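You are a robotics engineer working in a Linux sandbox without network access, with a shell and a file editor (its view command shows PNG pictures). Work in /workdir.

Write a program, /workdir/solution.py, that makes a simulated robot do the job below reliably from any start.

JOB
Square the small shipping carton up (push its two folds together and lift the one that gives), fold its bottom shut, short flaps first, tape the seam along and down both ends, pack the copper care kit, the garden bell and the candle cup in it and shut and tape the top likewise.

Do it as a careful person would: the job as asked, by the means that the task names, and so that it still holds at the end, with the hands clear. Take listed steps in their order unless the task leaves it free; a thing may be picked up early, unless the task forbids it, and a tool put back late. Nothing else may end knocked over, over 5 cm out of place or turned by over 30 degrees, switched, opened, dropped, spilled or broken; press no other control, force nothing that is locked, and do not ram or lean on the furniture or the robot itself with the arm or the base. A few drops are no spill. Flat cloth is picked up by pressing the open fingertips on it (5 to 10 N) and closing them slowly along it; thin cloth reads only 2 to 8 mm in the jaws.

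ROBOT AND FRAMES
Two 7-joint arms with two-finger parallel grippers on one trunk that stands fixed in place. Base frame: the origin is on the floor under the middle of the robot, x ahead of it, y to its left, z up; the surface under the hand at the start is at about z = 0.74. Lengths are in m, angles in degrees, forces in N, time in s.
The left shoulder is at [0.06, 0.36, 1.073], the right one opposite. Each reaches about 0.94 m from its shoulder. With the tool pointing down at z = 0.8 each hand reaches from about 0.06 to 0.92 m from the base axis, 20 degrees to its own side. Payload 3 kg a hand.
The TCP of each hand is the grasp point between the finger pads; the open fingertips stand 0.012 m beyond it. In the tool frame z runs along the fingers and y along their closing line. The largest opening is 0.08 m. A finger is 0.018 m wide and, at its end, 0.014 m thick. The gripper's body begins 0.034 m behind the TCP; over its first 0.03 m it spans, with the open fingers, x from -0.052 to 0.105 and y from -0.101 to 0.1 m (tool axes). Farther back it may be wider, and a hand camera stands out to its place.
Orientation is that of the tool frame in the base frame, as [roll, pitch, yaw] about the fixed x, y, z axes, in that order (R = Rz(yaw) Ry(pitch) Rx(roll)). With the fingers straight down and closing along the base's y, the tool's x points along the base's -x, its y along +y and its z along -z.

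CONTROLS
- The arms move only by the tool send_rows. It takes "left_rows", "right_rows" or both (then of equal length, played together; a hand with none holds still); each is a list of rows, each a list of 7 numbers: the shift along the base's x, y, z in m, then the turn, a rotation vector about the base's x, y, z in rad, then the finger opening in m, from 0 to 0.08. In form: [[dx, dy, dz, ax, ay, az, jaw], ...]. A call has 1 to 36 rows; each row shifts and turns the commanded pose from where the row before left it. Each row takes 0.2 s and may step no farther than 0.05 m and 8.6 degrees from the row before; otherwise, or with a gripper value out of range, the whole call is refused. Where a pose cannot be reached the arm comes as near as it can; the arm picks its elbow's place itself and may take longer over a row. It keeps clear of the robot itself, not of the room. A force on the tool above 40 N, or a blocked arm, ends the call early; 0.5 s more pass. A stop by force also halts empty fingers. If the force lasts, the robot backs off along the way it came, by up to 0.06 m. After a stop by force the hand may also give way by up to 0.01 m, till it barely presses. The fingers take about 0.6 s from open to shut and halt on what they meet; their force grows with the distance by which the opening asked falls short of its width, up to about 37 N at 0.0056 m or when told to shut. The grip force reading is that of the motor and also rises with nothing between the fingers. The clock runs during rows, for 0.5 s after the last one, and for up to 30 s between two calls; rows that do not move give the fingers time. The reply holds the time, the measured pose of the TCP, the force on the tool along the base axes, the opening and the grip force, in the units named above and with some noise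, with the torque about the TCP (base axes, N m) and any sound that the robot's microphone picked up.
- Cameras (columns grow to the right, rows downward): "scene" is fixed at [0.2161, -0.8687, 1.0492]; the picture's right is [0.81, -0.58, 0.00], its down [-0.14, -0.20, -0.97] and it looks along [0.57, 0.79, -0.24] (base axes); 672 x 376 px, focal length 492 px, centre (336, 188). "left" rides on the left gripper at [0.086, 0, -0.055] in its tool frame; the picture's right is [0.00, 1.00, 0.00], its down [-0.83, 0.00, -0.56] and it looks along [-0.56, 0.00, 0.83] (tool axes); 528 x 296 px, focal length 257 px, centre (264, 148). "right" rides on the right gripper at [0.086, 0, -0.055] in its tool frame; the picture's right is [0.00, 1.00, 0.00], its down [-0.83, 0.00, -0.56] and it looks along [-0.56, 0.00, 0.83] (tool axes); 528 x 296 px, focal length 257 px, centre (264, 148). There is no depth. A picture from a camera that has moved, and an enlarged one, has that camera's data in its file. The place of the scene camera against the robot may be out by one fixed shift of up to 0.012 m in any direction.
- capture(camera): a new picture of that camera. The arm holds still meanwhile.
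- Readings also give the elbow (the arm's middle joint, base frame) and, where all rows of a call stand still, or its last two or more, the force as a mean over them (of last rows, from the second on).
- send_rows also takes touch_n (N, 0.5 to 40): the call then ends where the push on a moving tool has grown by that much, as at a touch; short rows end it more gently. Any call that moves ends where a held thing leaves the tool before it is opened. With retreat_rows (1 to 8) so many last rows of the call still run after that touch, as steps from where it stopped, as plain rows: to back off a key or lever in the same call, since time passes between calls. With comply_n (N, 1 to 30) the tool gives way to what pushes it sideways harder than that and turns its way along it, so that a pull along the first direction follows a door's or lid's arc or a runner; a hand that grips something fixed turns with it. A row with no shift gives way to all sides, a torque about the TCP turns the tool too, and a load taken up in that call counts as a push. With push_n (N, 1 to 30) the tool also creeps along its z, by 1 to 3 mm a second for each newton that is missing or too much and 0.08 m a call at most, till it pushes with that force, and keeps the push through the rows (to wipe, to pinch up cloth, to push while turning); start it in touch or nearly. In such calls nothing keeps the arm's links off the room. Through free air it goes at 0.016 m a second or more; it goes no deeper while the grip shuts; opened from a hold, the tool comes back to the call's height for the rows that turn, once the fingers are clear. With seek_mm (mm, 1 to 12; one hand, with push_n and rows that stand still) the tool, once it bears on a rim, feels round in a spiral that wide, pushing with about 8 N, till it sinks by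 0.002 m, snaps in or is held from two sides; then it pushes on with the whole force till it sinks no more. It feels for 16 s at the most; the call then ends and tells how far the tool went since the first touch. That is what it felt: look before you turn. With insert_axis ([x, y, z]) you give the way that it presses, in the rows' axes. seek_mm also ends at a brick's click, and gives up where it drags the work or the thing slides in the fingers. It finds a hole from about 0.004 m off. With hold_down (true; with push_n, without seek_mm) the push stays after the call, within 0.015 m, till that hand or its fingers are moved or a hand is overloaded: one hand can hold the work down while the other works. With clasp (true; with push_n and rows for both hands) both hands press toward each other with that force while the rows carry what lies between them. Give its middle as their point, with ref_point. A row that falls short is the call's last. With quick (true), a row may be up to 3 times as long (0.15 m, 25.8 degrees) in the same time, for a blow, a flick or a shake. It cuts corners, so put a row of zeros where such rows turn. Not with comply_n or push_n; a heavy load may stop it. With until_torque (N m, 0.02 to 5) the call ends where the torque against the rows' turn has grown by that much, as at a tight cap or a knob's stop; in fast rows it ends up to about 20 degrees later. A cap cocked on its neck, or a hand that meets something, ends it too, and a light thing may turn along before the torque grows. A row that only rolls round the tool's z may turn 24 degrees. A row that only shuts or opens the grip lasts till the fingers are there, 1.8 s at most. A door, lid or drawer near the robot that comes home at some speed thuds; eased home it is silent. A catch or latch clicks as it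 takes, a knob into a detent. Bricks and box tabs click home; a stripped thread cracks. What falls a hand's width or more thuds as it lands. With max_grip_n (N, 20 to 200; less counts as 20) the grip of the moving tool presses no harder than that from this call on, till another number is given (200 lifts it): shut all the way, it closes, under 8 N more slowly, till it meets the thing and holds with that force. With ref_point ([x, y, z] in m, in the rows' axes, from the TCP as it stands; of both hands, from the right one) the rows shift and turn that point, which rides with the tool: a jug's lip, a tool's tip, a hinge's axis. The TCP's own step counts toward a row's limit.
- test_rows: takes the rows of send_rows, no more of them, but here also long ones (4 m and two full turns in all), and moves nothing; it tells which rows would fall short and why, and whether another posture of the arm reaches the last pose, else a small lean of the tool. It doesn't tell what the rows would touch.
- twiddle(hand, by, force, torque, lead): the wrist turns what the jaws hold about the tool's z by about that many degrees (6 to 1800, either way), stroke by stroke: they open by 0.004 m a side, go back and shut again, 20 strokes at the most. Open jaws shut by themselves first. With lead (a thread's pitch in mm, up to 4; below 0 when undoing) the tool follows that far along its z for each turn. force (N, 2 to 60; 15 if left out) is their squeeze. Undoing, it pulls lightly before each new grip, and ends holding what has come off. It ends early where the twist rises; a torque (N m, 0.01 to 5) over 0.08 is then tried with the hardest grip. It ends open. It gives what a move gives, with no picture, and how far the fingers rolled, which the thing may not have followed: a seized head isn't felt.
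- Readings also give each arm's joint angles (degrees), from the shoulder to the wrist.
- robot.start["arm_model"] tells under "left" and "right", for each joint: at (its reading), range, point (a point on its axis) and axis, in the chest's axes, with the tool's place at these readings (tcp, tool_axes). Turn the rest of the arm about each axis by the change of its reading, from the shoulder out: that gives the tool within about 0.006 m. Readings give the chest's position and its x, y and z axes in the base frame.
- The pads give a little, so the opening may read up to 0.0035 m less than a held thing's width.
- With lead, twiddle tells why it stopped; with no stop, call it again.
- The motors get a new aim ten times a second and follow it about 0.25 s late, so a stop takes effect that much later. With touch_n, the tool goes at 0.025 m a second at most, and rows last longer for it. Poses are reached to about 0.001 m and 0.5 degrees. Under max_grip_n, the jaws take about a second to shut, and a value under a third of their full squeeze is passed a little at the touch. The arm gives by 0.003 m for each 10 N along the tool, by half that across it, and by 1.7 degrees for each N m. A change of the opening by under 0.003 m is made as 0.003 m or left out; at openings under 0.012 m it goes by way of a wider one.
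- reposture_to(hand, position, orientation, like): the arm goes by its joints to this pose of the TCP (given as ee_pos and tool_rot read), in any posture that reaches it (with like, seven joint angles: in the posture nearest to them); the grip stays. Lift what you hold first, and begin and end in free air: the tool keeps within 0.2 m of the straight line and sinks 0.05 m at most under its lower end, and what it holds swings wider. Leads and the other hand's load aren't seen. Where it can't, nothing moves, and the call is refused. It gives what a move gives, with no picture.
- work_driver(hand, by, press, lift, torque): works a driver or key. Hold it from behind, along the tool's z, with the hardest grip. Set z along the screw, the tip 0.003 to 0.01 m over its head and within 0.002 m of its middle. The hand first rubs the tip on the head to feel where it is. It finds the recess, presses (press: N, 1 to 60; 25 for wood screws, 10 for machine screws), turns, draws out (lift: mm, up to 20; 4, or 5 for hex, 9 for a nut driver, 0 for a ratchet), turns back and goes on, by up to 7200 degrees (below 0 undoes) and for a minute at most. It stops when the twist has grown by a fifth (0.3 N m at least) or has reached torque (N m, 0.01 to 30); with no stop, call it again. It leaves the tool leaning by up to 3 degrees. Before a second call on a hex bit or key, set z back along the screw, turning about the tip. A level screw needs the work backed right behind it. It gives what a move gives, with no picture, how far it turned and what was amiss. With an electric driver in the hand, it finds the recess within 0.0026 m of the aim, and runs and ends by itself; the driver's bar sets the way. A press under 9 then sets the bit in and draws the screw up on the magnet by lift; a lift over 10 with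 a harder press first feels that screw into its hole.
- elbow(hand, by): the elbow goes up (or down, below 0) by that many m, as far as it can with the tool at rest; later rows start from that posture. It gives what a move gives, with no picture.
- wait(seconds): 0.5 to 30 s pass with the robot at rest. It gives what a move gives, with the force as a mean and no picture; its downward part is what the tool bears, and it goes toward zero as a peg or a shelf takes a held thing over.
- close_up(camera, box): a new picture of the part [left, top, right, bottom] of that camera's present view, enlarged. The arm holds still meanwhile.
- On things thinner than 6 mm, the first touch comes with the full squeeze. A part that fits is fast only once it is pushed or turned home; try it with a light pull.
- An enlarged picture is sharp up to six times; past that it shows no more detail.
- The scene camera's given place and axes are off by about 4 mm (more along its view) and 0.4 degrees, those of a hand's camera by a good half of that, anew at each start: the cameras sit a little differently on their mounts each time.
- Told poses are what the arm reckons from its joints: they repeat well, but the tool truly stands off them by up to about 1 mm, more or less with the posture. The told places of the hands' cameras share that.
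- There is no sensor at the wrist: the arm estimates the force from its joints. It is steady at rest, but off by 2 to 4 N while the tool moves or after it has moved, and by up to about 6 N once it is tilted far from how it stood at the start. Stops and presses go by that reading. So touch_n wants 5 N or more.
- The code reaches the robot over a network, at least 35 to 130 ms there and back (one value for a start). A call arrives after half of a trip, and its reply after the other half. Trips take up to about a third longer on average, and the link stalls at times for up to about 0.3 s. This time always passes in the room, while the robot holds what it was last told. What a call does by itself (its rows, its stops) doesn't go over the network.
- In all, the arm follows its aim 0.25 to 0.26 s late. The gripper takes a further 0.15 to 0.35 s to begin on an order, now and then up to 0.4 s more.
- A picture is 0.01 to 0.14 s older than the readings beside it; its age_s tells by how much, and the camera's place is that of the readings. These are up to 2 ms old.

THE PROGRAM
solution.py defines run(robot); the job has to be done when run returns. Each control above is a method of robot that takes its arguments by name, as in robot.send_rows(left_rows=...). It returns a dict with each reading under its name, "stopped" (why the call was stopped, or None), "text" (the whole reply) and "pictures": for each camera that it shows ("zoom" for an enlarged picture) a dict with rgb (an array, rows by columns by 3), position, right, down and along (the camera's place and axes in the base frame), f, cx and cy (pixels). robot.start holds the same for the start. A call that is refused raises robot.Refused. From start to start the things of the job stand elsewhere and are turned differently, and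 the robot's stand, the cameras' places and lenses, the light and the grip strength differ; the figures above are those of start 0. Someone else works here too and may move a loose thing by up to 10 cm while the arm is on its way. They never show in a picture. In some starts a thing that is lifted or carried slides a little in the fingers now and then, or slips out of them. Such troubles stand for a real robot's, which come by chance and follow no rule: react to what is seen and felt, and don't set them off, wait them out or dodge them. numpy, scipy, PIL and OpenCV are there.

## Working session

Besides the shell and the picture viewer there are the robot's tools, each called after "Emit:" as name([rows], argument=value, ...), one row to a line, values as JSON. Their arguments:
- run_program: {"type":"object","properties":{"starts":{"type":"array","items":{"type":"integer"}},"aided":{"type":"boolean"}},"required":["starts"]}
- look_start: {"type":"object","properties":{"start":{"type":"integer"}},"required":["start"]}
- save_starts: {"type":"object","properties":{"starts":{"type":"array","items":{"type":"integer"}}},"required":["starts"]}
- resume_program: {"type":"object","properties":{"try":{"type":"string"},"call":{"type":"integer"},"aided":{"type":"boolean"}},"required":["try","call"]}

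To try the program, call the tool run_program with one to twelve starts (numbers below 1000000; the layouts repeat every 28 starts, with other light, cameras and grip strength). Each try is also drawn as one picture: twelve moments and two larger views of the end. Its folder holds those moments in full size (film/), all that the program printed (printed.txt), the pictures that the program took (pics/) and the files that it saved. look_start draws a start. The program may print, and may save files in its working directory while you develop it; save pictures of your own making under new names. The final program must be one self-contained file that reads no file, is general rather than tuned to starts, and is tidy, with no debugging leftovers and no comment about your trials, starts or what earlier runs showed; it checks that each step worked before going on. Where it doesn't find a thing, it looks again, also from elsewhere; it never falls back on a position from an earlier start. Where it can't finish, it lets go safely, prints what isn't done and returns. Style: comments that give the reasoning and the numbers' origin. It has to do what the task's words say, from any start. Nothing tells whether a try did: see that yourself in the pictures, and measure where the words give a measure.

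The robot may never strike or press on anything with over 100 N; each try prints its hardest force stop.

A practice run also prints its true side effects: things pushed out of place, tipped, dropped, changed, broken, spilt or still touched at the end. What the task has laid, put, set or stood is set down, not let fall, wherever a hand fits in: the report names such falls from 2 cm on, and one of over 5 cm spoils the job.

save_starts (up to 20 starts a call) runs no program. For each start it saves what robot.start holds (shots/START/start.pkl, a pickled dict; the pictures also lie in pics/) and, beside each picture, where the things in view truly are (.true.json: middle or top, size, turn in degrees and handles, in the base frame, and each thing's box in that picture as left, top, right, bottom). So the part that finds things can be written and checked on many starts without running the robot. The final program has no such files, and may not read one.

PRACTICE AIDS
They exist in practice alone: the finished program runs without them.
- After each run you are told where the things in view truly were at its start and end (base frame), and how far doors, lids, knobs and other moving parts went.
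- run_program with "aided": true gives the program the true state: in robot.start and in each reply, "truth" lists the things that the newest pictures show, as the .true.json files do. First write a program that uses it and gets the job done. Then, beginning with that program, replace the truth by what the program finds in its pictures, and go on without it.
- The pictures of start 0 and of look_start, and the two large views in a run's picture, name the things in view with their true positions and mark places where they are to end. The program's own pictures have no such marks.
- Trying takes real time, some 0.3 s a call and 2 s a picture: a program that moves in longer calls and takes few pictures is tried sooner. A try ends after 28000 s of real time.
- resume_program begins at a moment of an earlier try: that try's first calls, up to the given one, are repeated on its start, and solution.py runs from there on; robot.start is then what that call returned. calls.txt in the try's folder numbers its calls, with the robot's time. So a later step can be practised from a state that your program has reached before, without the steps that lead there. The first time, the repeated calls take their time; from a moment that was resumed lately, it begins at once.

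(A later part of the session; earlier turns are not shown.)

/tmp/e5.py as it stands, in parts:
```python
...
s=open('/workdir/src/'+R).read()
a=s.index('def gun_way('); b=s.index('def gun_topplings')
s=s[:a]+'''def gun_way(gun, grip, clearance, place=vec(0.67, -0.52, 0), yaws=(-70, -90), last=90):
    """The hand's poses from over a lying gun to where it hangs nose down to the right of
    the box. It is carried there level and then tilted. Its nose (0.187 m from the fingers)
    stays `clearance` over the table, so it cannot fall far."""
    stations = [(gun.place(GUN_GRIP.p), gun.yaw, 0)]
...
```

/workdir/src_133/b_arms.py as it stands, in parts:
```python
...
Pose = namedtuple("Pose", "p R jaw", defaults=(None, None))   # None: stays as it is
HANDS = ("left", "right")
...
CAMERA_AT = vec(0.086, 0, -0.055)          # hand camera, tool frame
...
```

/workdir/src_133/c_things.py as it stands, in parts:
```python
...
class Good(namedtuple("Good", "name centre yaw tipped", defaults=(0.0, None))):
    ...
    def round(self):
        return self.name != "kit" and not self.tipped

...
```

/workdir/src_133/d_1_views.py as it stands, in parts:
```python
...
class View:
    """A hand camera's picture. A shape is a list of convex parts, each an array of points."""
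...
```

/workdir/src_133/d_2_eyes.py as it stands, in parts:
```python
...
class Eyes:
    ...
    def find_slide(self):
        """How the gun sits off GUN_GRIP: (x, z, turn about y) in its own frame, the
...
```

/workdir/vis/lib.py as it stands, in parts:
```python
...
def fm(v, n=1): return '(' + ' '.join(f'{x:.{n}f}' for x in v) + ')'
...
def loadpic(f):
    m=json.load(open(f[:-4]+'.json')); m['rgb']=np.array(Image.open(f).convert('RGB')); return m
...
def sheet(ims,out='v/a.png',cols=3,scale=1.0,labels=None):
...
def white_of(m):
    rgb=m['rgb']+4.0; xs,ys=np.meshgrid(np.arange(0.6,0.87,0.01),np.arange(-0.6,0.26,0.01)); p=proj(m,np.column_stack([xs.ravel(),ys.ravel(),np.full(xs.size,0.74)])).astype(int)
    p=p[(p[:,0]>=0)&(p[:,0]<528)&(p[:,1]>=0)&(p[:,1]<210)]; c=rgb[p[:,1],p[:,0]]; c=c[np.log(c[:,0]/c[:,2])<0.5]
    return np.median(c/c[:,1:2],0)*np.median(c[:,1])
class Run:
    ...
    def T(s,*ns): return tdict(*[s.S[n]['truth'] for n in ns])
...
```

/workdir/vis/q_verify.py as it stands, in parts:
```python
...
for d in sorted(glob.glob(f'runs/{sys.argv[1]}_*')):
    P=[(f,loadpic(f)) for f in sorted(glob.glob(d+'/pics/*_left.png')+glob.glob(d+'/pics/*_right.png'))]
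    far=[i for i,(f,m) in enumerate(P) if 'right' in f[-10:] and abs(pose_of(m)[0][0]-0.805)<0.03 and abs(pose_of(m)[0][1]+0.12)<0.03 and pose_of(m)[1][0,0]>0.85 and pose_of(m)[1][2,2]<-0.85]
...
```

```bash
cd /workdir && cat > vis/sheet.py <<'E'
import sys, cv2, numpy as np, glob, json
run=glob.glob(f'/workdir/runs/{sys.argv[1]}*')[0]; cols=int(sys.argv[2]); sc=float(sys.argv[3]); ims=[]
for n in sys.argv[4:]:
    f=glob.glob(f'{run}/pics/{int(n):03d}_*.png')[0]; im=cv2.imread(f); im=cv2.resize(im,(int(528*sc),int(296*sc)))
    cv2.putText(im,f.split('/')[-1][:-4],(4,14),0,0.5,(0,255,255),1); ims.append(im)
while len(ims)%cols: ims.append(np.zeros_like(ims[0]))
cv2.imwrite('/workdir/v/a.png',np.vstack([np.hstack(ims[i:i+cols]) for i in range(0,len(ims),cols)]))
E
python3 vis/sheet.py 135_start208 3 0.8 396 406 409 411 420 423 428 435 441 449 452 456 465 470 475 478 491 494; cat runs/135_start208/pics/428_right.json | head -c 600
```

```text
{"position": [0.9637, -0.4212, 0.9633], "right": [-0.2614, -0.9652, 0.0012], "down": [-0.9484, 0.2567, -0.1859], "along": [0.1791, -0.0498, -0.9826], "f": 257.0, "cx": 264.0, "cy": 148.0, "age_s": 0.023}
```

View /workdir/v/a.png

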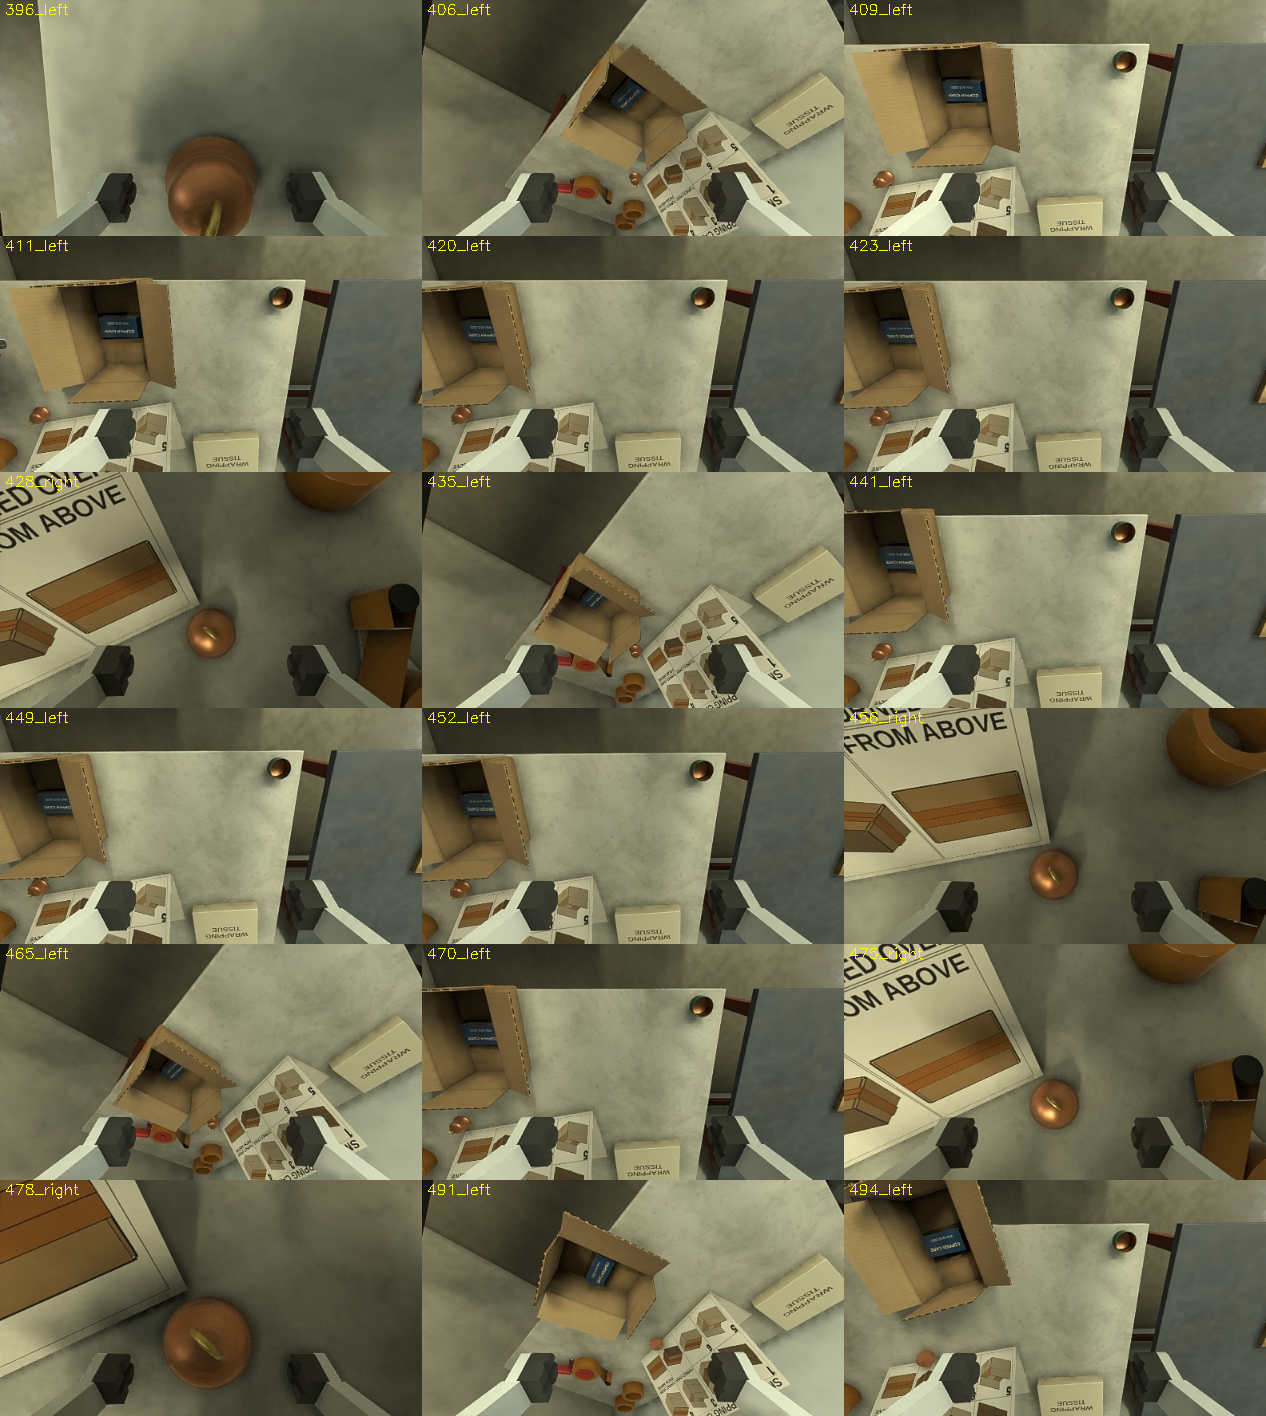

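```bash
cd /workdir && cat runs/135_start213/printed.txt | cut -c1-120; ls runs/135_start213/pics | grep png | tr '\n' ' ' | sed 's/_left.png/L/g; s/_right.png/R/g'; echo; sed -n '215,300p' runs/135_start213/calls.txt | awk '{printf "%s:%s:%s ", $1,$2,substr($4,1,4)}'; echo;  sed -n '465,535p' runs/135_start213/calls.txt | awk '{printf "%s:%s:%s ", $1,$2,substr($4,1,4)}'; cat src/e_1b_roller.py
```

```text
Trying to move the goods aside: stopped in row 5 (left hand): the held thing left the tool; the commanded pose is now th
Trying to tape the bottom: stopped in row 20 (right hand): the held thing left the tool; the commanded pose is now the m
Trying to put the tape gun back: stopped in row 3 (right hand): the held thing left the tool; the commanded pose is now 
Trying to put the tape gun back: stopped in row 5 (right hand): the held thing left the tool; the commanded pose is now 
The goods are packed and the carton is taped at both ends.
000L 000R 000_scene.png 002L 003R 005R 008L 010L 013L 017L 028L 031L 035L 045L 048L 052L 063L 064R 067L 070L 074L 084L 087L 091L 101L 104R 111R 113L 114R 117L 119L 124R 126R 131L 132R 148L 149R 152L 153R 164L 165R 167L 168R 176L 177R 179L 180R 188L 189R 192L 193R 202L 203R 205L 206R 214L 215R 216L 217R 219L 220R 223L 224R 227R 230R 234R 239R 241R 245R 255R 260R 265R 275L 276R 277L 278R 280L 284R 286L 287R 289L 290R 300L 301R 302L 303R 305L 306R 311L 312R 314L 317L 320L 324L 325R 334L 336L 338L 341L 346L 347R 355L 357L 359L 362L 367L 368R 376L 379L 380R 382L 383R 389L 390R 396L 397R 399L 400R 408L 409R 412L 413R 421L 422R 424L 425R 434L 435R 437L 438R 446L 447R 448L 449R 451L 452R 456L 457R 459R 462R 466R 470R 472R 476R 486R 490R 496R 504R 508L 509R 511L 514R 517R 528R 531R 535R 543L 544R 546R 549R 553R 563L 564R 566R 569R 573R 576R 584R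 
215:354.2:send 216:358.1:send 217:359.3:send 218:361.3:send 219:361.3:capt 220:366.4:send 221:374.4:send 222:377.7:send 223:377.8:capt 224:379.4:send 225:381.2:send 226:384.9:send 227:387.4:send 228:387.5:capt 229:392.7:send 230:394.8:send 231:398.0:send 232:400.0:send 233:402.7:send 234:405.1:repo 235:409.4:send 236:411.4:repo 237:411.5:capt 238:411.6:capt 239:411.9:capt 240:412.0:capt 241:414.6:send 242:414.6:capt 243:417.0:send 244:422.4:send 245:422.4:capt 246:427.6:send 247:427.7:capt 248:427.8:capt 249:430.9:send 250:431.0:capt 251:431.1:capt 252:432.5:send 253:434.1:send 254:441.8:send 255:444.0:send 256:445.4:send 257:446.7:send 258:448.5:send 259:453.7:send 260:453.7:capt 261:453.8:capt 262:454.0:capt 263:454.1:capt 264:456.3:send 265:456.3:capt 266:456.4:capt 267:458.1:send 268:460.7:send 269:463.1:send 270:465.7:send 271:465.7:capt 272:465.8:capt 273:468.8:send 274:468.8:capt 275:472.3:send 276:472.4:capt 277:473.9:send 278:476.4:send 279:476.5:capt 280:478.4:send 281:481.4:send 282:484.8:send 283:484.9:capt 284:484.9:capt 285:487.1:send 286:490.7:send 287:491.5:send 288:493.0:send 289:494.6:send 290:497.4:send 291:498.6:send 292:498.7:capt 293:502.4:send 294:502.5:capt 295:507.6:send 296:507.6:capt 297:508.9:send 298:511.5:send 299:511.5:capt 300:513.5:send 
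465:798.6:send 466:801.3:send 467:801.4:capt 468:801.6:test 469:801.6:test 470:804.8:send 471:807.0:send 472:808.7:send 473:812.6:send 474:814.4:send 475:815.8:send 476:818.1:send 477:818.2:capt 478:818.3:test 479:820.7:send 480:820.8:capt 481:822.2:send 482:824.4:send 483:825.9:send 484:826.0:capt 485:827.7:send 486:828.7:send 487:830.5:send 488:833.9:send 489:834.8:send 490:836.2:send 491:839.2:send 492:839.2:capt 493:839.3:capt 494:842.3:send 495:842.3:capt 496:842.5:test 497:844.8:send 498:844.9:capt 499:846.4:send 500:848.5:send 501:850.1:send 502:850.1:capt 503:851.8:send 504:853.2:send 505:855.1:send 506:858.5:send 507:859.5:send 508:860.8:send 509:864.4:send 510:865.8:repo 511:865.9:capt 512:866.0:capt 513:868.9:send 514:868.9:capt 515:869.1:test 516:871.5:send 517:871.5:capt 518:873.0:send 519:875.1:send 520:876.7:send 521:876.8:capt 522:878.4:send 523:883.4:send 524:883.5:capt 525:889.5:send 526:890.5:send 527:892.0:send 528:893.6:send 529:895.1:send 530:897.9:send 531:898.0:capt 532:900.8:send 

# ---------------------------------------------------------------------------------------
# Guiding the tape gun
# ---------------------------------------------------------------------------------------
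CLEARING = vec(0.75, -0.54, TABLE)     # with its roll here, it is within reach and clear of the box


def gun_grasp(gun, up):
    return Pose(gun.place(GUN_GRIP.p) + up * EZ, gun.R @ GUN_GRIP.R, 0.05)


def gun_way(gun, grip, clearance, place=vec(0.67, -0.52, 0), yaws=(-70, -90), last=90):
    """The hand's poses from over a lying gun to where it hangs nose down to the right of
    the box. It is carried there level and then tilted. Its nose (0.187 m from the fingers)
    stays `clearance` over the table, so it cannot fall far."""
    stations = [(gun.place(GUN_GRIP.p), gun.yaw, 0)]
    stations += [(place, np.interp(tilt, (0, last), yaws), tilt) for tilt in range(0, last + 1, 15)]
    way = []
    for place, yaw, tilt in stations:
        R = rot(EZ, yaw) @ rot(EY, tilt)
        p = at_height(place, TABLE + clearance + 0.187 * sin(tilt) + GUN_HEIGHT * abs(cos(tilt)))
        way.append(Pose(p + R @ (grip.p - GUN_GRIP.p), R @ grip.R))
    return way


def gun_topplings(gun):
    """Ways to push a gun that stands on edge over onto its side plate. The roll lands
    0.12 m away, which must be in the clearing."""
    hub = gun.R[:, 2]
    if not gun.on_edge or np.linalg.norm(gun.foot - 0.12 * hub - CLEARING) > 0.15:
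        return []
    # The face of the roll has to rise as it tips, so the fingers rise too. A raised handle
    # gives the better lever.
    foot, stations = gun.foot, ((0.065, 0.22), (0.065, 0.057), (-0.025, 0.115), (-0.025, 0.22))
    if gun.p[2] > TABLE + 0.14:
        foot = at_height(gun.place(0.045 * EX), TABLE)
        stations = (0.06, 0.25), (0.06, 0.12), (-0.05, 0.125), (-0.05, 0.25)
    tools = [leaning(azimuth(-side * hub), lean * side) for lean in (35, 15, -5) for side in (1, -1)]
    return [[tip_pose(foot + out * hub + up * EZ, R, 0.02, TIP_MIDDLE) for out, up in stations]
            for R in tools]


def bulk(gun, part):
    """A part of the gun, with all that is under it, as an obstacle."""
    R = rot(EZ, gun.yaw)
    low, high = (gun.place(part) @ R).min(axis=0), (gun.place(part) @ R).max(axis=0)
    return Obstacle(at_height(R @ (low + high) / 2, TABLE), gun.yaw, high - at_height(low, TABLE), False)


def gun_drawings(gun, box):
    """Ways to slide the gun by its handle into the clearing, first those that turn its
    nose farthest to the front."""
    foot, obstacles = gun.foot, [box] + [bulk(gun, part) for part in (ROLL, ROLLER, PLATE)]
    rated = []
    for p in gun.place(0.03 * EX), gun.place(-0.03 * EX):
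        handle = Obstacle(at_height(p, TABLE), gun.yaw, None, False)
        for grasp, _, _ in grasps("right", handle, 0, p[2] - TABLE, (0, 20, -20), obstacles):
            twist = swing_twist("right", grasp.R)[1] - TWIST_MIDDLE["right"]
            for turn in np.clip(-gun.yaw, -140 - twist, 140 - twist) * vec(1, 0.5, 0):
                way = [Pose(foot + t * (CLEARING - foot) + rot(EZ, t * turn) @ (p - foot) + up * EZ,
                            rot(EZ, t * turn) @ grasp.R)
                       for t, up in ((0, 0.15), (0, 0.04), *((t / 4, 0) for t in range(5)), (1, 0.15))]
                rated.append((abs(gun.yaw + turn), way))
    return [way for _, way in sorted(rated, key=lambda entry: entry[0])]


def gun_draggings(gun, box):
    """Ways to press on the gun over the middle of its roll and so drag it into the clearing,
    for when its handle is out of reach. Going 4 mm too deep gives about 12 N."""
    foot, top = gun.foot, 2 * ROLL_RADIUS if gun.on_edge else GUN_HEIGHT + HUB[0, 2]
    goal = CLEARING + 0.11 * min(0.0, cos(gun.yaw)) * EX       # nearer if the handle points away
    if np.linalg.norm(foot - goal) < 0.02:
        return []
    stations = (foot, 0.12), (foot, 0.015), (foot, -0.004), (goal, -0.004), (goal, 0.12)
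    ways = grasps("right", Obstacle(foot, 0, None, True), 0, top + 0.015, (0, 20, 40, -20, -40),
                  [box, bulk(gun, HANDLE), bulk(gun, ROLLER)])
    return [[tip_pose(p + (top + up) * EZ, grasp.R, 0.01, TIP_FAR_SIDE if lean > 0 else TIP_CAMERA_SIDE)
             for p, up in stations] for grasp, _, lean in ways]


class Roller:
    """Moves the gun in the right hand by its roller. A place is (along, up, nose): the
    roller's axle over the seam, in the box's directions and from the top of the shut
    flaps, with the gun pointing down but its nose `nose` degrees ahead of its handle."""

    def __init__(self, arms, eyes, box):
        self.arms, self.eyes, self.box = arms, eyes, box
        self.slide = np.zeros(3)
        self.sunk = 0.0                      # how much shorter the gun has felt than it is
        self.place = 0.134, -0.051, 8        # 8 mm off the far wall, at the strip's foot

    def pose(self, along, up, nose=0.0):
        box, grip = self.box, slid_grip(self.slide)
        forward = sin(nose) * box.along - cos(nose) * EZ
        R = np.column_stack([forward, np.cross(-box.across, forward), -box.across])
        axle = box.point(along, 0, BOARD + up) + self.sunk * forward
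        return Pose(axle + R @ (grip.p - ROLLER_AT), R @ grip.R)

    def come_beside(self):
        """Over the far wall the arm would be stretched too far, so the gun comes from the side."""
        p, R, _ = self.pose(*self.place)
        self.arms.fly(right=Pose(p - vec(0.01, 0.14, 0), R))
        self.follow_slide()

    def roll(self, *places, speed=0.03):
        self.place = places[-1]
        self.arms.move(right=[self.pose(*place) for place in places], speed=speed, turn=20)

    def press(self, place, normal):
        """Set the roller with 9 N on a face of the box, which with the arm gives by 0.4 mm
        for each newton. Returns whether that force was reached."""
        free = self.arms.force("right")
        for _ in range(4):
            self.roll(place, speed=0.015)
            missing = 9 - (self.arms.force("right") - free) @ normal
            if abs(missing) < 3:
                return True
            self.sunk += missing / 2500
        return False

    def follow_slide(self):
        """Look whether the gun has slid in the jaws, and allow for it from now on: 4 degrees
        would put the tape 12 mm off the seam. Changes within the camera's error are left out.
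        Returns whether there was a change."""
        seen = self.eyes.find_slide()
        if (np.abs(seen) > (0.018, 0.012, 11)).any():
            raise Trouble("the gun has slid too far in the fingers")
        changed = np.abs(seen - self.slide) > (0.009, 0.0025, 1.3)
        if changed[0]:
            self.sunk = 0.0
        # A shift across the handle and a turn look much alike, so they go together.
        self.slide = np.where([changed[0], changed[1:].any(), changed[1:].any()], seen, self.slide)
        return changed.any()

    def leave(self):
        """Off the box and away to the right, which cuts the tape while the box is still held."""
        along, up = self.place[:2]
        away = 0.03 * EZ if abs(along) < 0.11 and up > 0 else 0.02 * np.sign(along) * self.box.along
        p = self.arms.pose("right").p
        self.arms.move(right=[Pose(p + away), Pose(p + away - vec(0.01, 0.17, 0))], speed=0.1)
```

View /workdir/runs/135_start213/film.png

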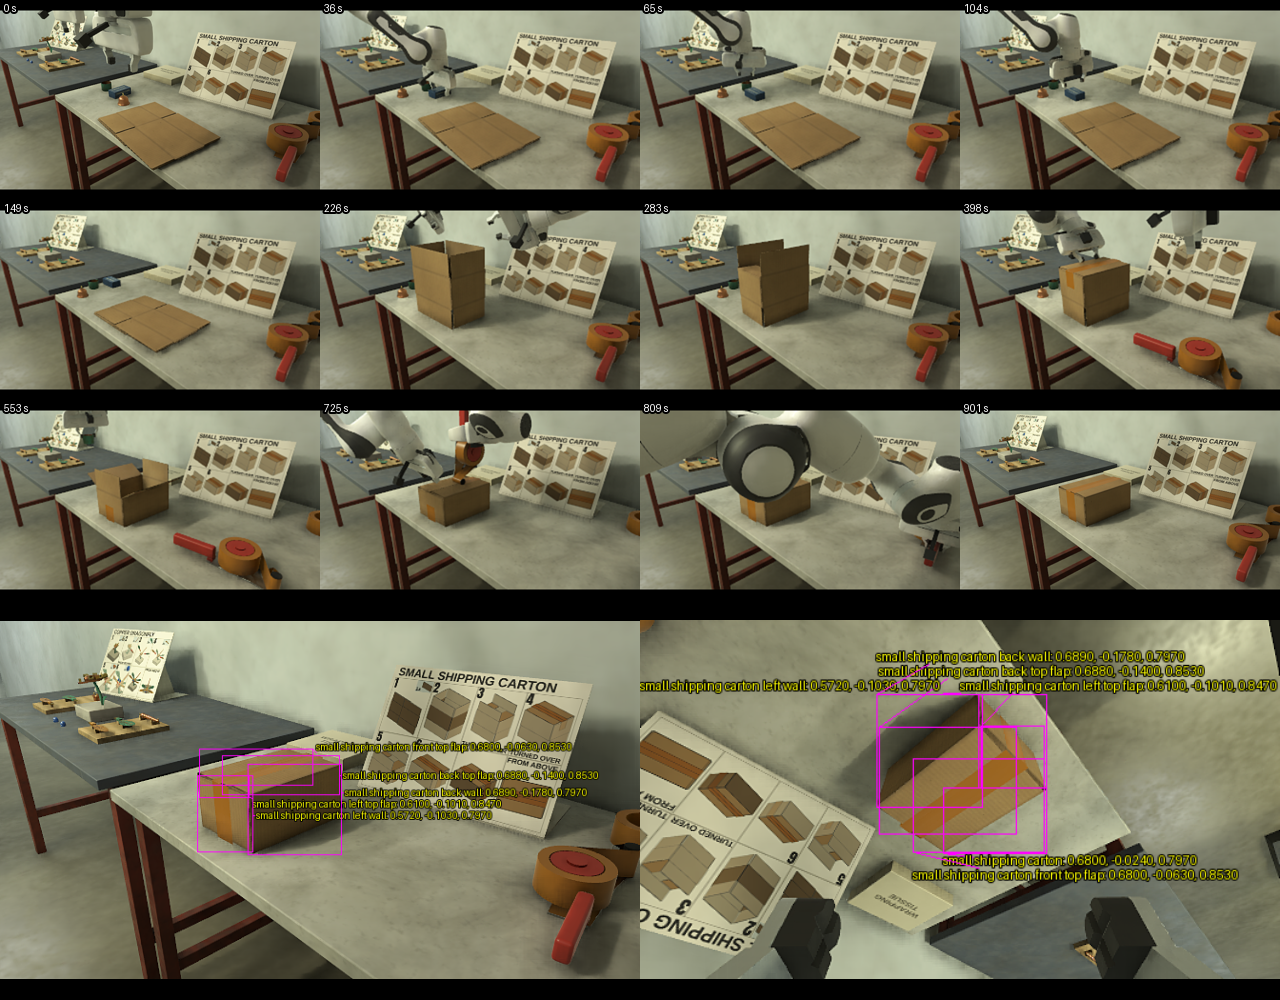

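```bash
cd /workdir && python3 vis/sheet.py 135_start213 3 0.8 5 227 459 496 504 514 517 528 531 546 549 566 569 576 584
```

```text
(no output)
```

View /workdir/v/a.png

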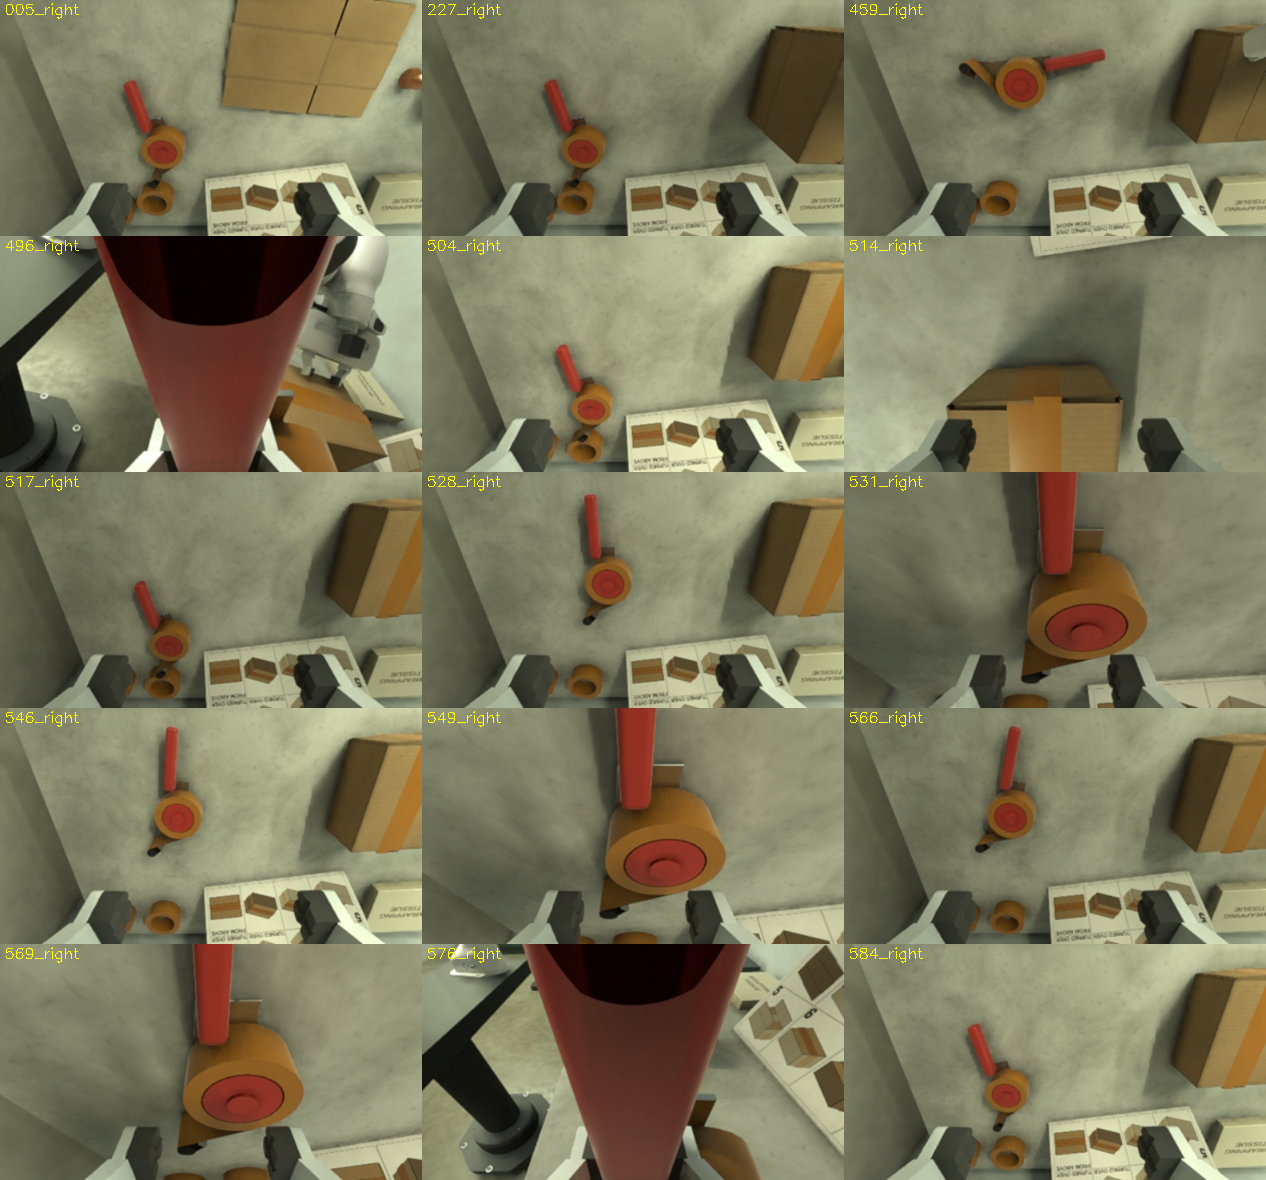

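```bash
cd /workdir && cat vis/lib.py | head -60; grep -n "def find_slide" -A48 src/d_2_eyes.py; grep -n "def slid_grip" -A10 src/c_things.py; grep -n "def shoot" -A22 src/d_2_eyes.py
```

```text
import sys,glob,json,os,pickle,time
sys.path.insert(0,'/workdir/tools'); os.chdir('/workdir')
import ds
from PIL import Image
SRC=''.join(open(f).read() for f in sorted(glob.glob('/workdir/src/[a-y]_*.py')))
exec(SRC)
np.set_printoptions(precision=4,suppress=True,linewidth=200)
_d=open('/workdir/src/dev.py').read()
exec(_d[_d.index("NAMES = "):_d.index("class TruthEyes")])
def fm(v, n=1): return '(' + ' '.join(f'{x:.{n}f}' for x in v) + ')'
def tdict(*truths):
    return {t['name'].replace('small shipping carton','c').strip():t for T in truths for t in (T or [])}
def loadpic(f):
    m=json.load(open(f[:-4]+'.json')); m['rgb']=np.array(Image.open(f).convert('RGB')); return m
def proj(m,P):
    d=np.atleast_2d(P)-np.array(m['position']); z=d@np.array(m['along'])
    return np.stack([m['cx']+m['f']*(d@np.array(m['right']))/z, m['cy']+m['f']*(d@np.array(m['down']))/z],1)
def sheet(ims,out='v/a.png',cols=3,scale=1.0,labels=None):
    ims=[cv2.resize(i,None,fx=scale,fy=scale,interpolation=cv2.INTER_AREA if scale<1 else cv2.INTER_CUBIC) if scale!=1 else i.copy() for i in ims]
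    h=max(i.shape[0] for i in ims); w=max(i.shape[1] for i in ims); R=(len(ims)+cols-1)//cols
    M=np.zeros((h*R,w*cols,3),np.uint8)
    for k,i in enumerate(ims):
        if i.ndim==2: i=np.dstack([i]*3)
        i=np.ascontiguousarray(i)
        if labels: cv2.putText(i,str(labels[k]),(3,12),0,0.4,(255,255,0),1)
        M[(k//cols)*h:(k//cols)*h+i.shape[0],(k%cols)*w:(k%cols)*w+i.shape[1]]=i
    Image.fromarray(M).save(out)
def white_of(m):
    rgb=m['rgb']+4.0; xs,ys=np.meshgrid(np.arange(0.6,0.87,0.01),np.arange(-0.6,0.26,0.01)); p=proj(m,np.column_stack([xs.ravel(),ys.ravel(),np.full(xs.size,0.74)])).astype(int)
    p=p[(p[:,0]>=0)&(p[:,0]<528)&(p[:,1]>=0)&(p[:,1]<210)]; c=rgb[p[:,1],p[:,0]]; c=c[np.log(c[:,0]/c[:,2])<0.5]
    return np.median(c/c[:,1:2],0)*np.median(c[:,1])
class Run:
    def __init__(s,run,white=None):
        s.S={x['n']:x for x in ds.shots(run)}; s.mount={h:np.zeros(6) for h in HANDS}
        s.white=white or {h:white_of(ds.load(next(x for x in s.S.values() if x['cam']==h))) for h in HANDS if any(x['cam']==h for x in s.S.values())}
    def view(s,n):
        x=s.S[n]; h=x['cam']; return View(h,ds.load(x),Pose(*x['poses'][h]),s.white[h],s.mount[h])
    def views(s,*ns): return [s.view(n) for n in ns]
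    def T(s,*ns): return tdict(*[s.S[n]['truth'] for n in ns])
def overlay(v,shapes,k=2,crop=None,wire=False):
    im=cv2.resize(v.picture['rgb'],None,fx=k,fy=k,interpolation=cv2.INTER_CUBIC)
    P=lambda p:(int(round(((p[0]+0.5)*k-0.5)*16)),int(round(((p[1]+0.5)*k-0.5)*16)))
    allp=[]
    for colour,shape in shapes.items():
        e,b,sp,n=v.outline(shape)
        if not len(sp): continue
        o=v.edges(sp,n,colour,2); allp.append(sp)
        for p,x in zip(sp,o): cv2.circle(im,P(p),12,(0,255,0) if abs(x)<1.5 else (255,0,255),-1,cv2.LINE_AA,4)
        if wire:
            for part in shape: cv2.polylines(im,[np.array([P(p) for p in cv2.convexHull(v.project(part).astype(np.float32))[:,0]])],True,(0,255,255),1,cv2.LINE_AA,4)
    if crop is None:
        for c in cv2.findContours((cv2.resize(v.free,None,fx=k,fy=k)<0.5).astype(np.uint8),cv2.RETR_LIST,cv2.CHAIN_APPROX_SIMPLE)[0]: cv2.polylines(im,[c],True,(0,0,255),1)
    else:
        allp=allp or [v.project(np.vstack(next(iter(shapes.values()))))]
        a=np.vstack(allp); c=(a.min(0)+a.max(0))/2*k; w,h=crop; x=int(np.clip(c[0]-w/2,0,im.shape[1]-w)); y=int(np.clip(c[1]-h/2,0,im.shape[0]-h)); im=im[y:y+h,x:x+w]
    return im
def calibrated(run,src=None):
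    r=Run(src or run); ns=[n for n,s in r.S.items() if 'calibrate' in s['who'] and s['cam']!='scene']; t=true_flat(r.T(*ns))
    x,q=fit(r.views(*ns),lambda x:{'brown':t._replace(centre=vec(x[0],x[1],TABLE),yaw=x[2]).shape()},[*t.centre[:2],t.yaw]+[0]*12,[0.02,0.02,5]+([0.005]*3+[0.002,0.002,0.003])*2,lambda x:{'left':x[3:9],'right':x[9:15]})
    R=Run(run,r.white); R.mount={'left':x[3:9],'right':x[9:15]}; return R
333:    def find_slide(self):
334-        """How the gun sits off GUN_GRIP: (x, z, turn about y) in its own frame, the
335-        ways in which it can slide between the jaws. The right camera sees its handle from
336-        30 mm away and a bit of the roll."""
337-        view, = self.shoot("right")
338-        tool = self.arms.pose("right")
339-
340-        def shapes(x):
341-            # From so near, the rest of the mount's error shows; x[3:] takes it up.
342-            R = tool.R @ GUN_GRIP.R.T
343-            turned = R @ rot(EZ, x[4]) @ rot(EY, x[2])
344-            gun = Gun(tool.p + R @ vec(x[0], x[3], x[1]) - turned @ GUN_GRIP.p, turned)
345-            # The camera shows nothing that is nearer than NEAREST, so the handle is cut there.
346-            handle, forward = gun.place(HANDLE), turned[:, 0]
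347-            missing = np.maximum(NEAREST - view.in_camera(handle)[:, 2], 0)
348-            handle += np.outer(missing / (forward @ view.axes[2]), forward)
349-            return {"red": [handle], "red or orange": [handle, gun.place(ROLL)]}
350-
351-        def score(x):
352-            return overlap([view], shapes(x)["red"], "red")
353-
354-        x = max((vec(0, 0, turn, 0, 0) for turn in range(-14, 12)), key=score)
355-        x = climb(score, x, (0, 0.002, 2, 0.002, 0))
356-        for _ in range(3):
357-            x, met = fit([view], shapes, x, (0.005, 0.003, 5, 0.002, 2))
358-        self.met = met  # DEV
359-        # Held too far back, the handle would look the same, but the roll would be missing.
360-        handle, roll = shapes(x)["red or orange"]
361-        view.ignore([handle])
362-        if met < 0.18 or view.share([roll], "red or orange") < 0.15:
363-            raise Trouble("the gun does not sit in the fingers as it should")
364-        return x[:3]
137:def slid_grip(slide):
138-    """GUN_GRIP after the gun has slid in the jaws by (x, z, turn about y)."""
139-    back = rot(EY, -slide[2])
140-    return Pose(GUN_GRIP.p - back @ vec(slide[0], 0, slide[1]), back @ GUN_GRIP.R)
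141-
142-
143-class Gun(namedtuple("Gun", "p R")):
144-    """The tape gun's frame: origin in the middle of the handle, x toward the nose, z along
145-    the axis of the roll (up as it lies on the table)."""
146-
147-    @property
59:    def shoot(self, *hands):
60-        views = self.views = []
61-        for hand in hands:
62-            picture, pose = self.robot.capture(camera=hand)["pictures"][hand], self.arms.pose(hand)
63-            if hand not in self.white:
64-                self.white[hand] = self.table_colour(View(hand, picture, pose, 1.0, self.mount[hand]))
65-            views.append(View(hand, picture, pose, self.white[hand], self.mount[hand]))
66-        return views
67-
68-    @staticmethod
69-    def table_colour(view):
70-        """Each camera has its own colour cast, which its first picture of the table shows."""
71-        xs, ys = np.arange(0.6, 0.87, 0.01), np.arange(-0.6, 0.26, 0.01)
72-        free, warm, rgb = (view.from_above(image, xs, ys, TABLE)
73-                           for image in (view.free, view.warm, view.rgb))
74-        bare = (free > 0.9) & (warm < np.percentile(warm[free > 0.9], 20) + 0.25)
75-        return np.median(rgb[bare] / rgb[bare][:, 1:2], axis=0) * np.median(rgb[bare][:, 1])
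76-
77-    @staticmethod
78-    def find_left_edge(view):
79-        """The y at which the pale table top drops into the dark."""
80-        ys = np.arange(0.56, 0.2, -0.002)
81-        brightness = view.from_above(np.exp(view.light), np.arange(0.58, 0.86, 0.005), ys, TABLE)
```

```bash
cd /workdir && sed -n 1,196p src/d_1_views.py
```

```text
# ---------------------------------------------------------------------------------------
# Pictures, and fitting a known shape to them
# ---------------------------------------------------------------------------------------
def ramp(x, low, high):
    return np.clip((x - low) / (high - low), 0, 1)


# Colours by two ratios that shade does not change: warm = log(R/B), green = log(G/sqrt(RB)),
# both 0 on the table. Measured (warm, green): floor and tissue box (0.15, 0), board
# (0.5 to 0.9, 0.05), copper (0.7, -0.05), tape (1.1, 0.2), the gun's red (1, -0.5), the
# kit's blue (-0.8, 0) and the cup's green (-0.1, 0.3). The limits lie between these.
COLOURS = {
    "brown": lambda warm, green: ramp(warm, 0.15, 0.4) * ramp(green, -0.3, -0.15),
    "copper": lambda warm, green: ramp(warm, 0.4, 0.6) * ramp(green, 0.05, 0.0),
    "orange": lambda warm, green: ramp(warm, 0.6, 0.9) * ramp(green, 0.02, 0.12),
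    "red": lambda warm, green: ramp(warm, 0.1, 0.3) * ramp(green, -0.1, -0.25),
    "red or orange": lambda warm, green: ramp(warm, 0.25, 0.6),
    "blue": lambda warm, green: ramp(warm, -0.2, -0.45),
    "green": lambda warm, green: ramp(warm, 0.45, 0.25) * ramp(green, 0.06, 0.16),
    "green or brown": lambda warm, green: np.maximum(ramp(warm, 0.15, 0.4), ramp(green, 0.06, 0.16)),
}


def sample(image, pixels):
    """Interpolated values at an array of (column, row); 0 outside the picture."""
    pixels = np.clip(pixels, -9, 9999).astype(np.float32)
    return cv2.remap(image, pixels[..., 0], pixels[..., 1], cv2.INTER_LINEAR)


class View:
    """A hand camera's picture. A shape is a list of convex parts, each an array of points."""

    def __init__(self, hand, picture, pose, white, mount):
        self.hand, self.picture, self.mount = hand, picture, mount
        self.position = vec(*picture["position"])
        self.axes = np.array([picture[axis] for axis in ("right", "down", "along")], float)
        # The added 4 keeps the grain of black pixels from passing for colour.
        self.rgb = ((picture["rgb"] + 4.0) / white).astype(np.float32)
        red, green, blue = cv2.split(np.log(cv2.GaussianBlur(self.rgb, (0, 0), 0.7)))
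        self.warm, self.green, self.light = red - blue, green - (red + blue) / 2, green
        self.masks = {}
        finger = np.vstack([block((-0.012, -0.002, -0.03), (0.012, 0.016, 0.014)),
                            block((-0.014, 0.004, -0.03), (0.014, 0.03, -0.015))]) + pose.jaw / 2 * EY
        self.free = 1 - self.draw([pose.p + finger * (1, side, 1) @ pose.R.T for side in (1, -1)])

    def mask(self, colour):
        if colour not in self.masks:
            mask = self.masks[colour] = COLOURS[colour](self.warm, self.green).astype(np.float32)
            if colour == "blue":       # fill in the kit's white lettering
                solid = np.uint8(mask > 0.9)
                for patch in cv2.findContours(solid, cv2.RETR_EXTERNAL, cv2.CHAIN_APPROX_SIMPLE)[0]:
                    cv2.fillConvexPoly(mask, cv2.convexHull(patch), 1)
        return self.masks[colour]

    def in_camera(self, points, mount=None):
        """`mount` is how the camera sits off its told place: a turn and a shift."""
        mount = self.mount if mount is None else mount
        return ((points - self.position) @ self.axes.T - mount[3:]) @ matrix(mount[:3])

    def project(self, points, mount=None):
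        local = self.in_camera(points, mount)
        flat = local[..., :2] / np.maximum(local[..., 2:], 0.003)
        # Pixel (0, 0) covers the picture's coordinates from 0 to 1.
        return self.picture["f"] * flat + (self.picture["cx"] - 0.5, self.picture["cy"] - 0.5)

    def faces(self, shape):
        return all(self.in_camera(part)[:, 2].min() > 0.003 for part in shape)

    def draw(self, shape):
        canvas = np.zeros(self.rgb.shape[:2], np.float32)
        for part in shape:
            corners = np.round(self.project(part) * 16).astype(np.int32)
            cv2.fillConvexPoly(canvas, cv2.convexHull(corners), 1, shift=4)
        return canvas

    def ignore(self, shape):
        self.free *= 1 - self.draw(shape)

    def share(self, shape, colour):
        """How much of what is in sight of a shape has this colour."""
        area = self.draw(shape) * self.free
        return float((area * self.mask(colour)).sum() / max(area.sum(), 1))

    def from_above(self, image, xs, ys, z):
        """The image as it falls on a level plane: a row for each x, a column for each y."""
        return sample(image, self.project(np.stack(np.meshgrid(xs, ys, z, indexing="ij"), -1)[:, :, 0]))

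    def outline(self, shape):
        """Spots 3 pixels apart round the shape's outline, as far as it is in sight: the
        two points that each lies between, how far between, its pixel and its normal."""
        pixels = self.project(np.vstack(shape))
        ends, first = [], 0
        for part in shape:
            hull = cv2.convexHull(pixels[first:first + len(part)].astype(np.float32), returnPoints=False)
            ends.append(first + np.column_stack([hull, np.roll(hull, -1)]))
            first += len(part)
        ends = np.vstack(ends)
        sides = pixels[ends[:, 1]] - pixels[ends[:, 0]]
        reached = np.cumsum(np.linalg.norm(sides, axis=1) + 1e-9)
        way = np.arange(0, reached[-1], max(3.0, reached[-1] / 30000))     # OpenCV's limit
        side = np.searchsorted(reached, way)
        length = np.diff(reached, prepend=0)[side]
        between = (1 - (reached[side] - way) / length)[:, None]
        spots = pixels[ends[side, 0]] + between * sides[side]
        normals = sides[side, ::-1] * (1, -1) / length[:, None]
        drawn = self.draw(shape)
        inner, outer = (spots - 2.5 * normals)[None], (spots + 2.5 * normals)[None]
        keep = ((sample(drawn * self.free, inner) > 0.9) & (sample((1 - drawn) * self.free, outer) > 0.9))[0]
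        return ends[side][keep], between[keep], spots[keep], normals[keep]

    def edges(self, spots, normals, colour, reach):
        """How far along each normal the colour ends, in pixels; NaN where it does not."""
        steps = np.arange(-reach - 3, reach + 3.1, 0.5)
        pixels = spots[:, None] + steps[:, None] * normals[:, None]
        kernel = np.r_[0, np.ones(5), 0, -np.ones(5), 0].astype(np.float32)[None] / 5
        drop = cv2.filter2D(sample(self.mask(colour), pixels), -1, kernel)[:, 6:-6]
        best = np.argmax(drop - 0.2 * np.abs(steps[6:-6]) / reach, axis=1)
        rows = np.arange(len(spots))[:, None]
        window = rows, best[:, None] + np.arange(13)
        # To a fraction of a pixel: each colour across the edge is a blend of those on
        # its two sides, and the inner one's parts add up to the edge's place.
        colours = sample(self.rgb, pixels)[window]
        inner, outer = colours[:, :2].mean(axis=1)[:, None], colours[:, -2:].mean(axis=1)[:, None]
        plane = np.cross(inner, outer)
        of_inner = np.maximum((np.cross(colours, outer) * plane).sum(axis=2), 0)
        of_outer = np.maximum((np.cross(inner, colours) * plane).sum(axis=2), 0)
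        blend = (of_inner / (of_inner + of_outer + 1e-12))[:, 2:-2]
        found = (drop[rows[:, 0], best] > 0.4) & (sample(self.free, pixels)[window].min(axis=1) > 0.9)
        return np.where(found, steps[best + 6] + 0.5 * (blend.sum(axis=1) - 4.5), np.nan)


def overlap(views, shape, colour):
    """Pixels of the shape that have the colour, less those that have not."""
    return sum(float((view.draw(shape) * view.free * (2 * view.mask(colour) - 1)).sum()) for view in views)


def climb(score, start, strides):
    """Raise a score by steps along one parameter at a time, halving them four times."""
    best, top = vec(*start), score(start)
    for scale in (1, 0.5, 0.25, 0.125, 0.0625):
        for _ in range(8):
            before = top
            for step in np.diag(strides)[np.nonzero(strides)] * scale:
                for trial in (best + step, best - step):
                    value = score(trial)
                    if value > top:
                        best, top = trial, value
                        break
            if top == before:
                break
    return best


def fit(views, shapes, start, spread, mounts=None):
    """Move the outlines of shapes(parameters), a dict by colour, onto the pictures' edges.
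    `spread` is how far each parameter may be expected to be off its start. With
    mounts(parameters), a dict by hand, the cameras' mounts are fitted too.
    Returns the parameters and the share of the outline that has met an edge."""
    start, spread = vec(*start), vec(*spread)

    def mount(view, x):
        return mounts(x)[view.hand] if mounts else view.mount

    def misses(x):
        points = {colour: np.vstack(shape) for colour, shape in shapes(x).items()}
        parts = []
        for view, colour, ends, between, goals, normals in matches:
            a, b = view.project(points[colour], mount(view, x))[ends.T]
            parts.append(((a + between * (b - a) - goals) * normals).sum(axis=1))
        return np.concatenate(parts)

    x = start
    for reach in (9, 5, 3, 2):
        matches, total = [], 0
        for view in views:
            view.mount = mount(view, x)
            for colour, shape in shapes(x).items():
                ends, between, spots, normals = view.outline(shape)
                if len(spots) and view.faces(shape):
                    total += len(spots)
                    offsets = view.edges(spots, normals, colour, reach)
                    goals, found = spots + offsets[:, None] * normals, np.isfinite(offsets)
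                    matches.append((view, colour, ends[found], between[found], goals[found], normals[found]))
        if total < 12:
            return x, 0.0
        for _ in range(3):
            miss = misses(x)
            slope = np.column_stack([(misses(x + step) - miss) * 1000 for step in np.diag(spread) / 1000])
            # Edges of other things count the less the farther off they are. Neighbouring
            # spots err alike, so each is only trusted to about 2 pixels.
            weighted = slope.T / (1 + (miss / (0.35 * reach)) ** 2) / 2 ** 2
            x = x - spread * np.linalg.solve(weighted @ slope + np.eye(len(x)),
                                             weighted @ miss + (x - start) / spread)
    return x, float((np.abs(misses(x)) < 1.5).sum() / total)
```

```bash
cd /workdir && cat > vis/q213.py <<'E'
exec(open('/workdir/vis/lib.py').read())
run=glob.glob('runs/'+sys.argv[1]+'*')[0]
def pic(n):
    f=glob.glob(f'{run}/pics/{n:03d}_*.png')[0]; return loadpic(f)
def tool_of(m,jaw):
    right,down,along=(np.array(m[k]) for k in('right','down','along'))
    A=np.array([[0,1,0],[-0.829,0,-0.559],[-0.559,0,0.829]])
    R=np.array([right,down,along]).T@A
    R=Rotation.from_matrix(R).as_matrix()
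    return Pose(np.array(m['position'])-R@CAMERA_AT,R,jaw)
white=white_of(pic(int(sys.argv[2])))
class FA:
    def pose(s,h): return s.t
class FE(Eyes):
    def __init__(s): s.arms=FA(); s.mount={h:np.zeros(6) for h in HANDS}
    def shoot(s,h): return [s.v]
E=FE(); ims=[]; labs=[]
for n in map(int,sys.argv[3:]):
    m=pic(n); t=tool_of(m,0.022); E.arms.t=t; E.v=View('right',m,t,white,np.zeros(6))
    try: r=fm(E.find_slide()*(1000,1000,1))
    except Trouble as e: r='Trouble'
    print(n,r,round(E.met,2)); ims.append(m['rgb']); labs.append(f'{n} {r}')
sheet(ims,cols=3,scale=0.8,labels=labs)
E
python3 vis/q213.py 135_start213 5 466 470 472 476 486 490 496 535 553 573 576 255; sed -n 95,165p src/c_things.py
```

```text
466 (-2.2 4.4 0.8) 0.74
470 (-2.3 5.2 0.3) 0.62
472 (-1.4 5.0 0.3) 0.66
476 (-0.3 5.6 -0.0) 0.71
486 (-1.7 6.0 -0.3) 0.68
490 (-1.6 4.7 0.9) 0.78
496 (3.1 6.4 -0.5) 0.64
535 (-3.9 4.4 -0.2) 0.9
553 (-3.1 3.8 0.3) 0.88
573 (-3.5 4.1 0.1) 0.93
576 (-2.9 4.2 0.2) 0.76
255 (-2.3 4.7 -0.2) 0.73
class Good(namedtuple("Good", "name centre yaw tipped", defaults=(0.0, None))):
    """A thing to be packed; `centre` is the point of the table under its middle, and `yaw`
    the direction of the kit's long side or of a tipped round one's axis."""

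    @property
    def tilt(self):
        return TIPPING[self.name].get(self.tipped, np.eye(3))

    @property
    def size(self):
        return np.abs(self.tilt.round() @ SIZE[self.name])

    @property
    def round(self):
        return self.name != "kit" and not self.tipped

    def shape(self):
        R = rot(EZ, self.yaw) @ self.tilt
        parts = [(part - SIZE[self.name][2] / 2 * EZ) @ R.T for part in GOOD_SHAPE[self.name]]
        lowest = min(part[:, 2].min() for part in parts)
        return [self.centre + part - lowest * EZ for part in parts]


GUN_HEIGHT = 0.029                      # of the gun's origin, as it lies
ROLL_AT, ROLL_RADIUS = vec(0.1295, 0.027, 0), 0.053
ROLLER_AT = vec(0.2368, -0.0324, 0)     # the pressure roller
HANDLE = np.vstack([block((-0.058, -y, -z), (0.0685, y, z)) for y, z in ((0.0105, 0.0135), (0.006, 0.018))])
ROLL = ROLL_AT + rings((-0.0235, ROLL_RADIUS), (0.027, ROLL_RADIUS))
HUB = ROLL_AT + rings((0.0257, 0.037))
ROLLER = ROLLER_AT + rings((-0.024, 0.012), (0.024, 0.012))
PLATE = np.array([(0.056, -0.015, -0.028), (0.054, 0.039, -0.028), (0.16, 0.037, -0.028),
                  (0.245, -0.036, -0.028)])
# After a fall the gun can lie on its hub, or stand on edge: on the rim of the roll and on
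# either the handle's end or the roller. As (roll, pitch, height of the roll's middle):
FALLEN = (180, 0, 0.027), (-90, -21, ROLL_RADIUS), (-90, 49, ROLL_RADIUS)

# The gun is held by the very front of its handle: what the roller presses with is limited
# by the leverage that prises the jaws open. The camera is over the handle's rear, which
# keeps the last joint in its range from one end wall to the other. In the gun's frame:
GUN_GRIP = Pose(vec(0.062, 0, 0), leaning(180, -10))


def slid_grip(slide):
    """GUN_GRIP after the gun has slid in the jaws by (x, z, turn about y)."""
    back = rot(EY, -slide[2])
    return Pose(GUN_GRIP.p - back @ vec(slide[0], 0, slide[1]), back @ GUN_GRIP.R)


class Gun(namedtuple("Gun", "p R")):
    """The tape gun's frame: origin in the middle of the handle, x toward the nose, z along
    the axis of the roll (up as it lies on the table)."""

    @property
    def yaw(self):
        return azimuth(self.R[:, 0])

    @property
    def lies_flat(self):
        return self.R[2, 2] > 0.9

    @property
    def on_edge(self):
        return abs(self.R[2, 2]) < 0.9

    @property
    def foot(self):
        """The point of the table under the roll."""
        return at_height(self.place(ROLL_AT), TABLE)

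    def place(self, points):
        return self.p + points @ self.R.T
```

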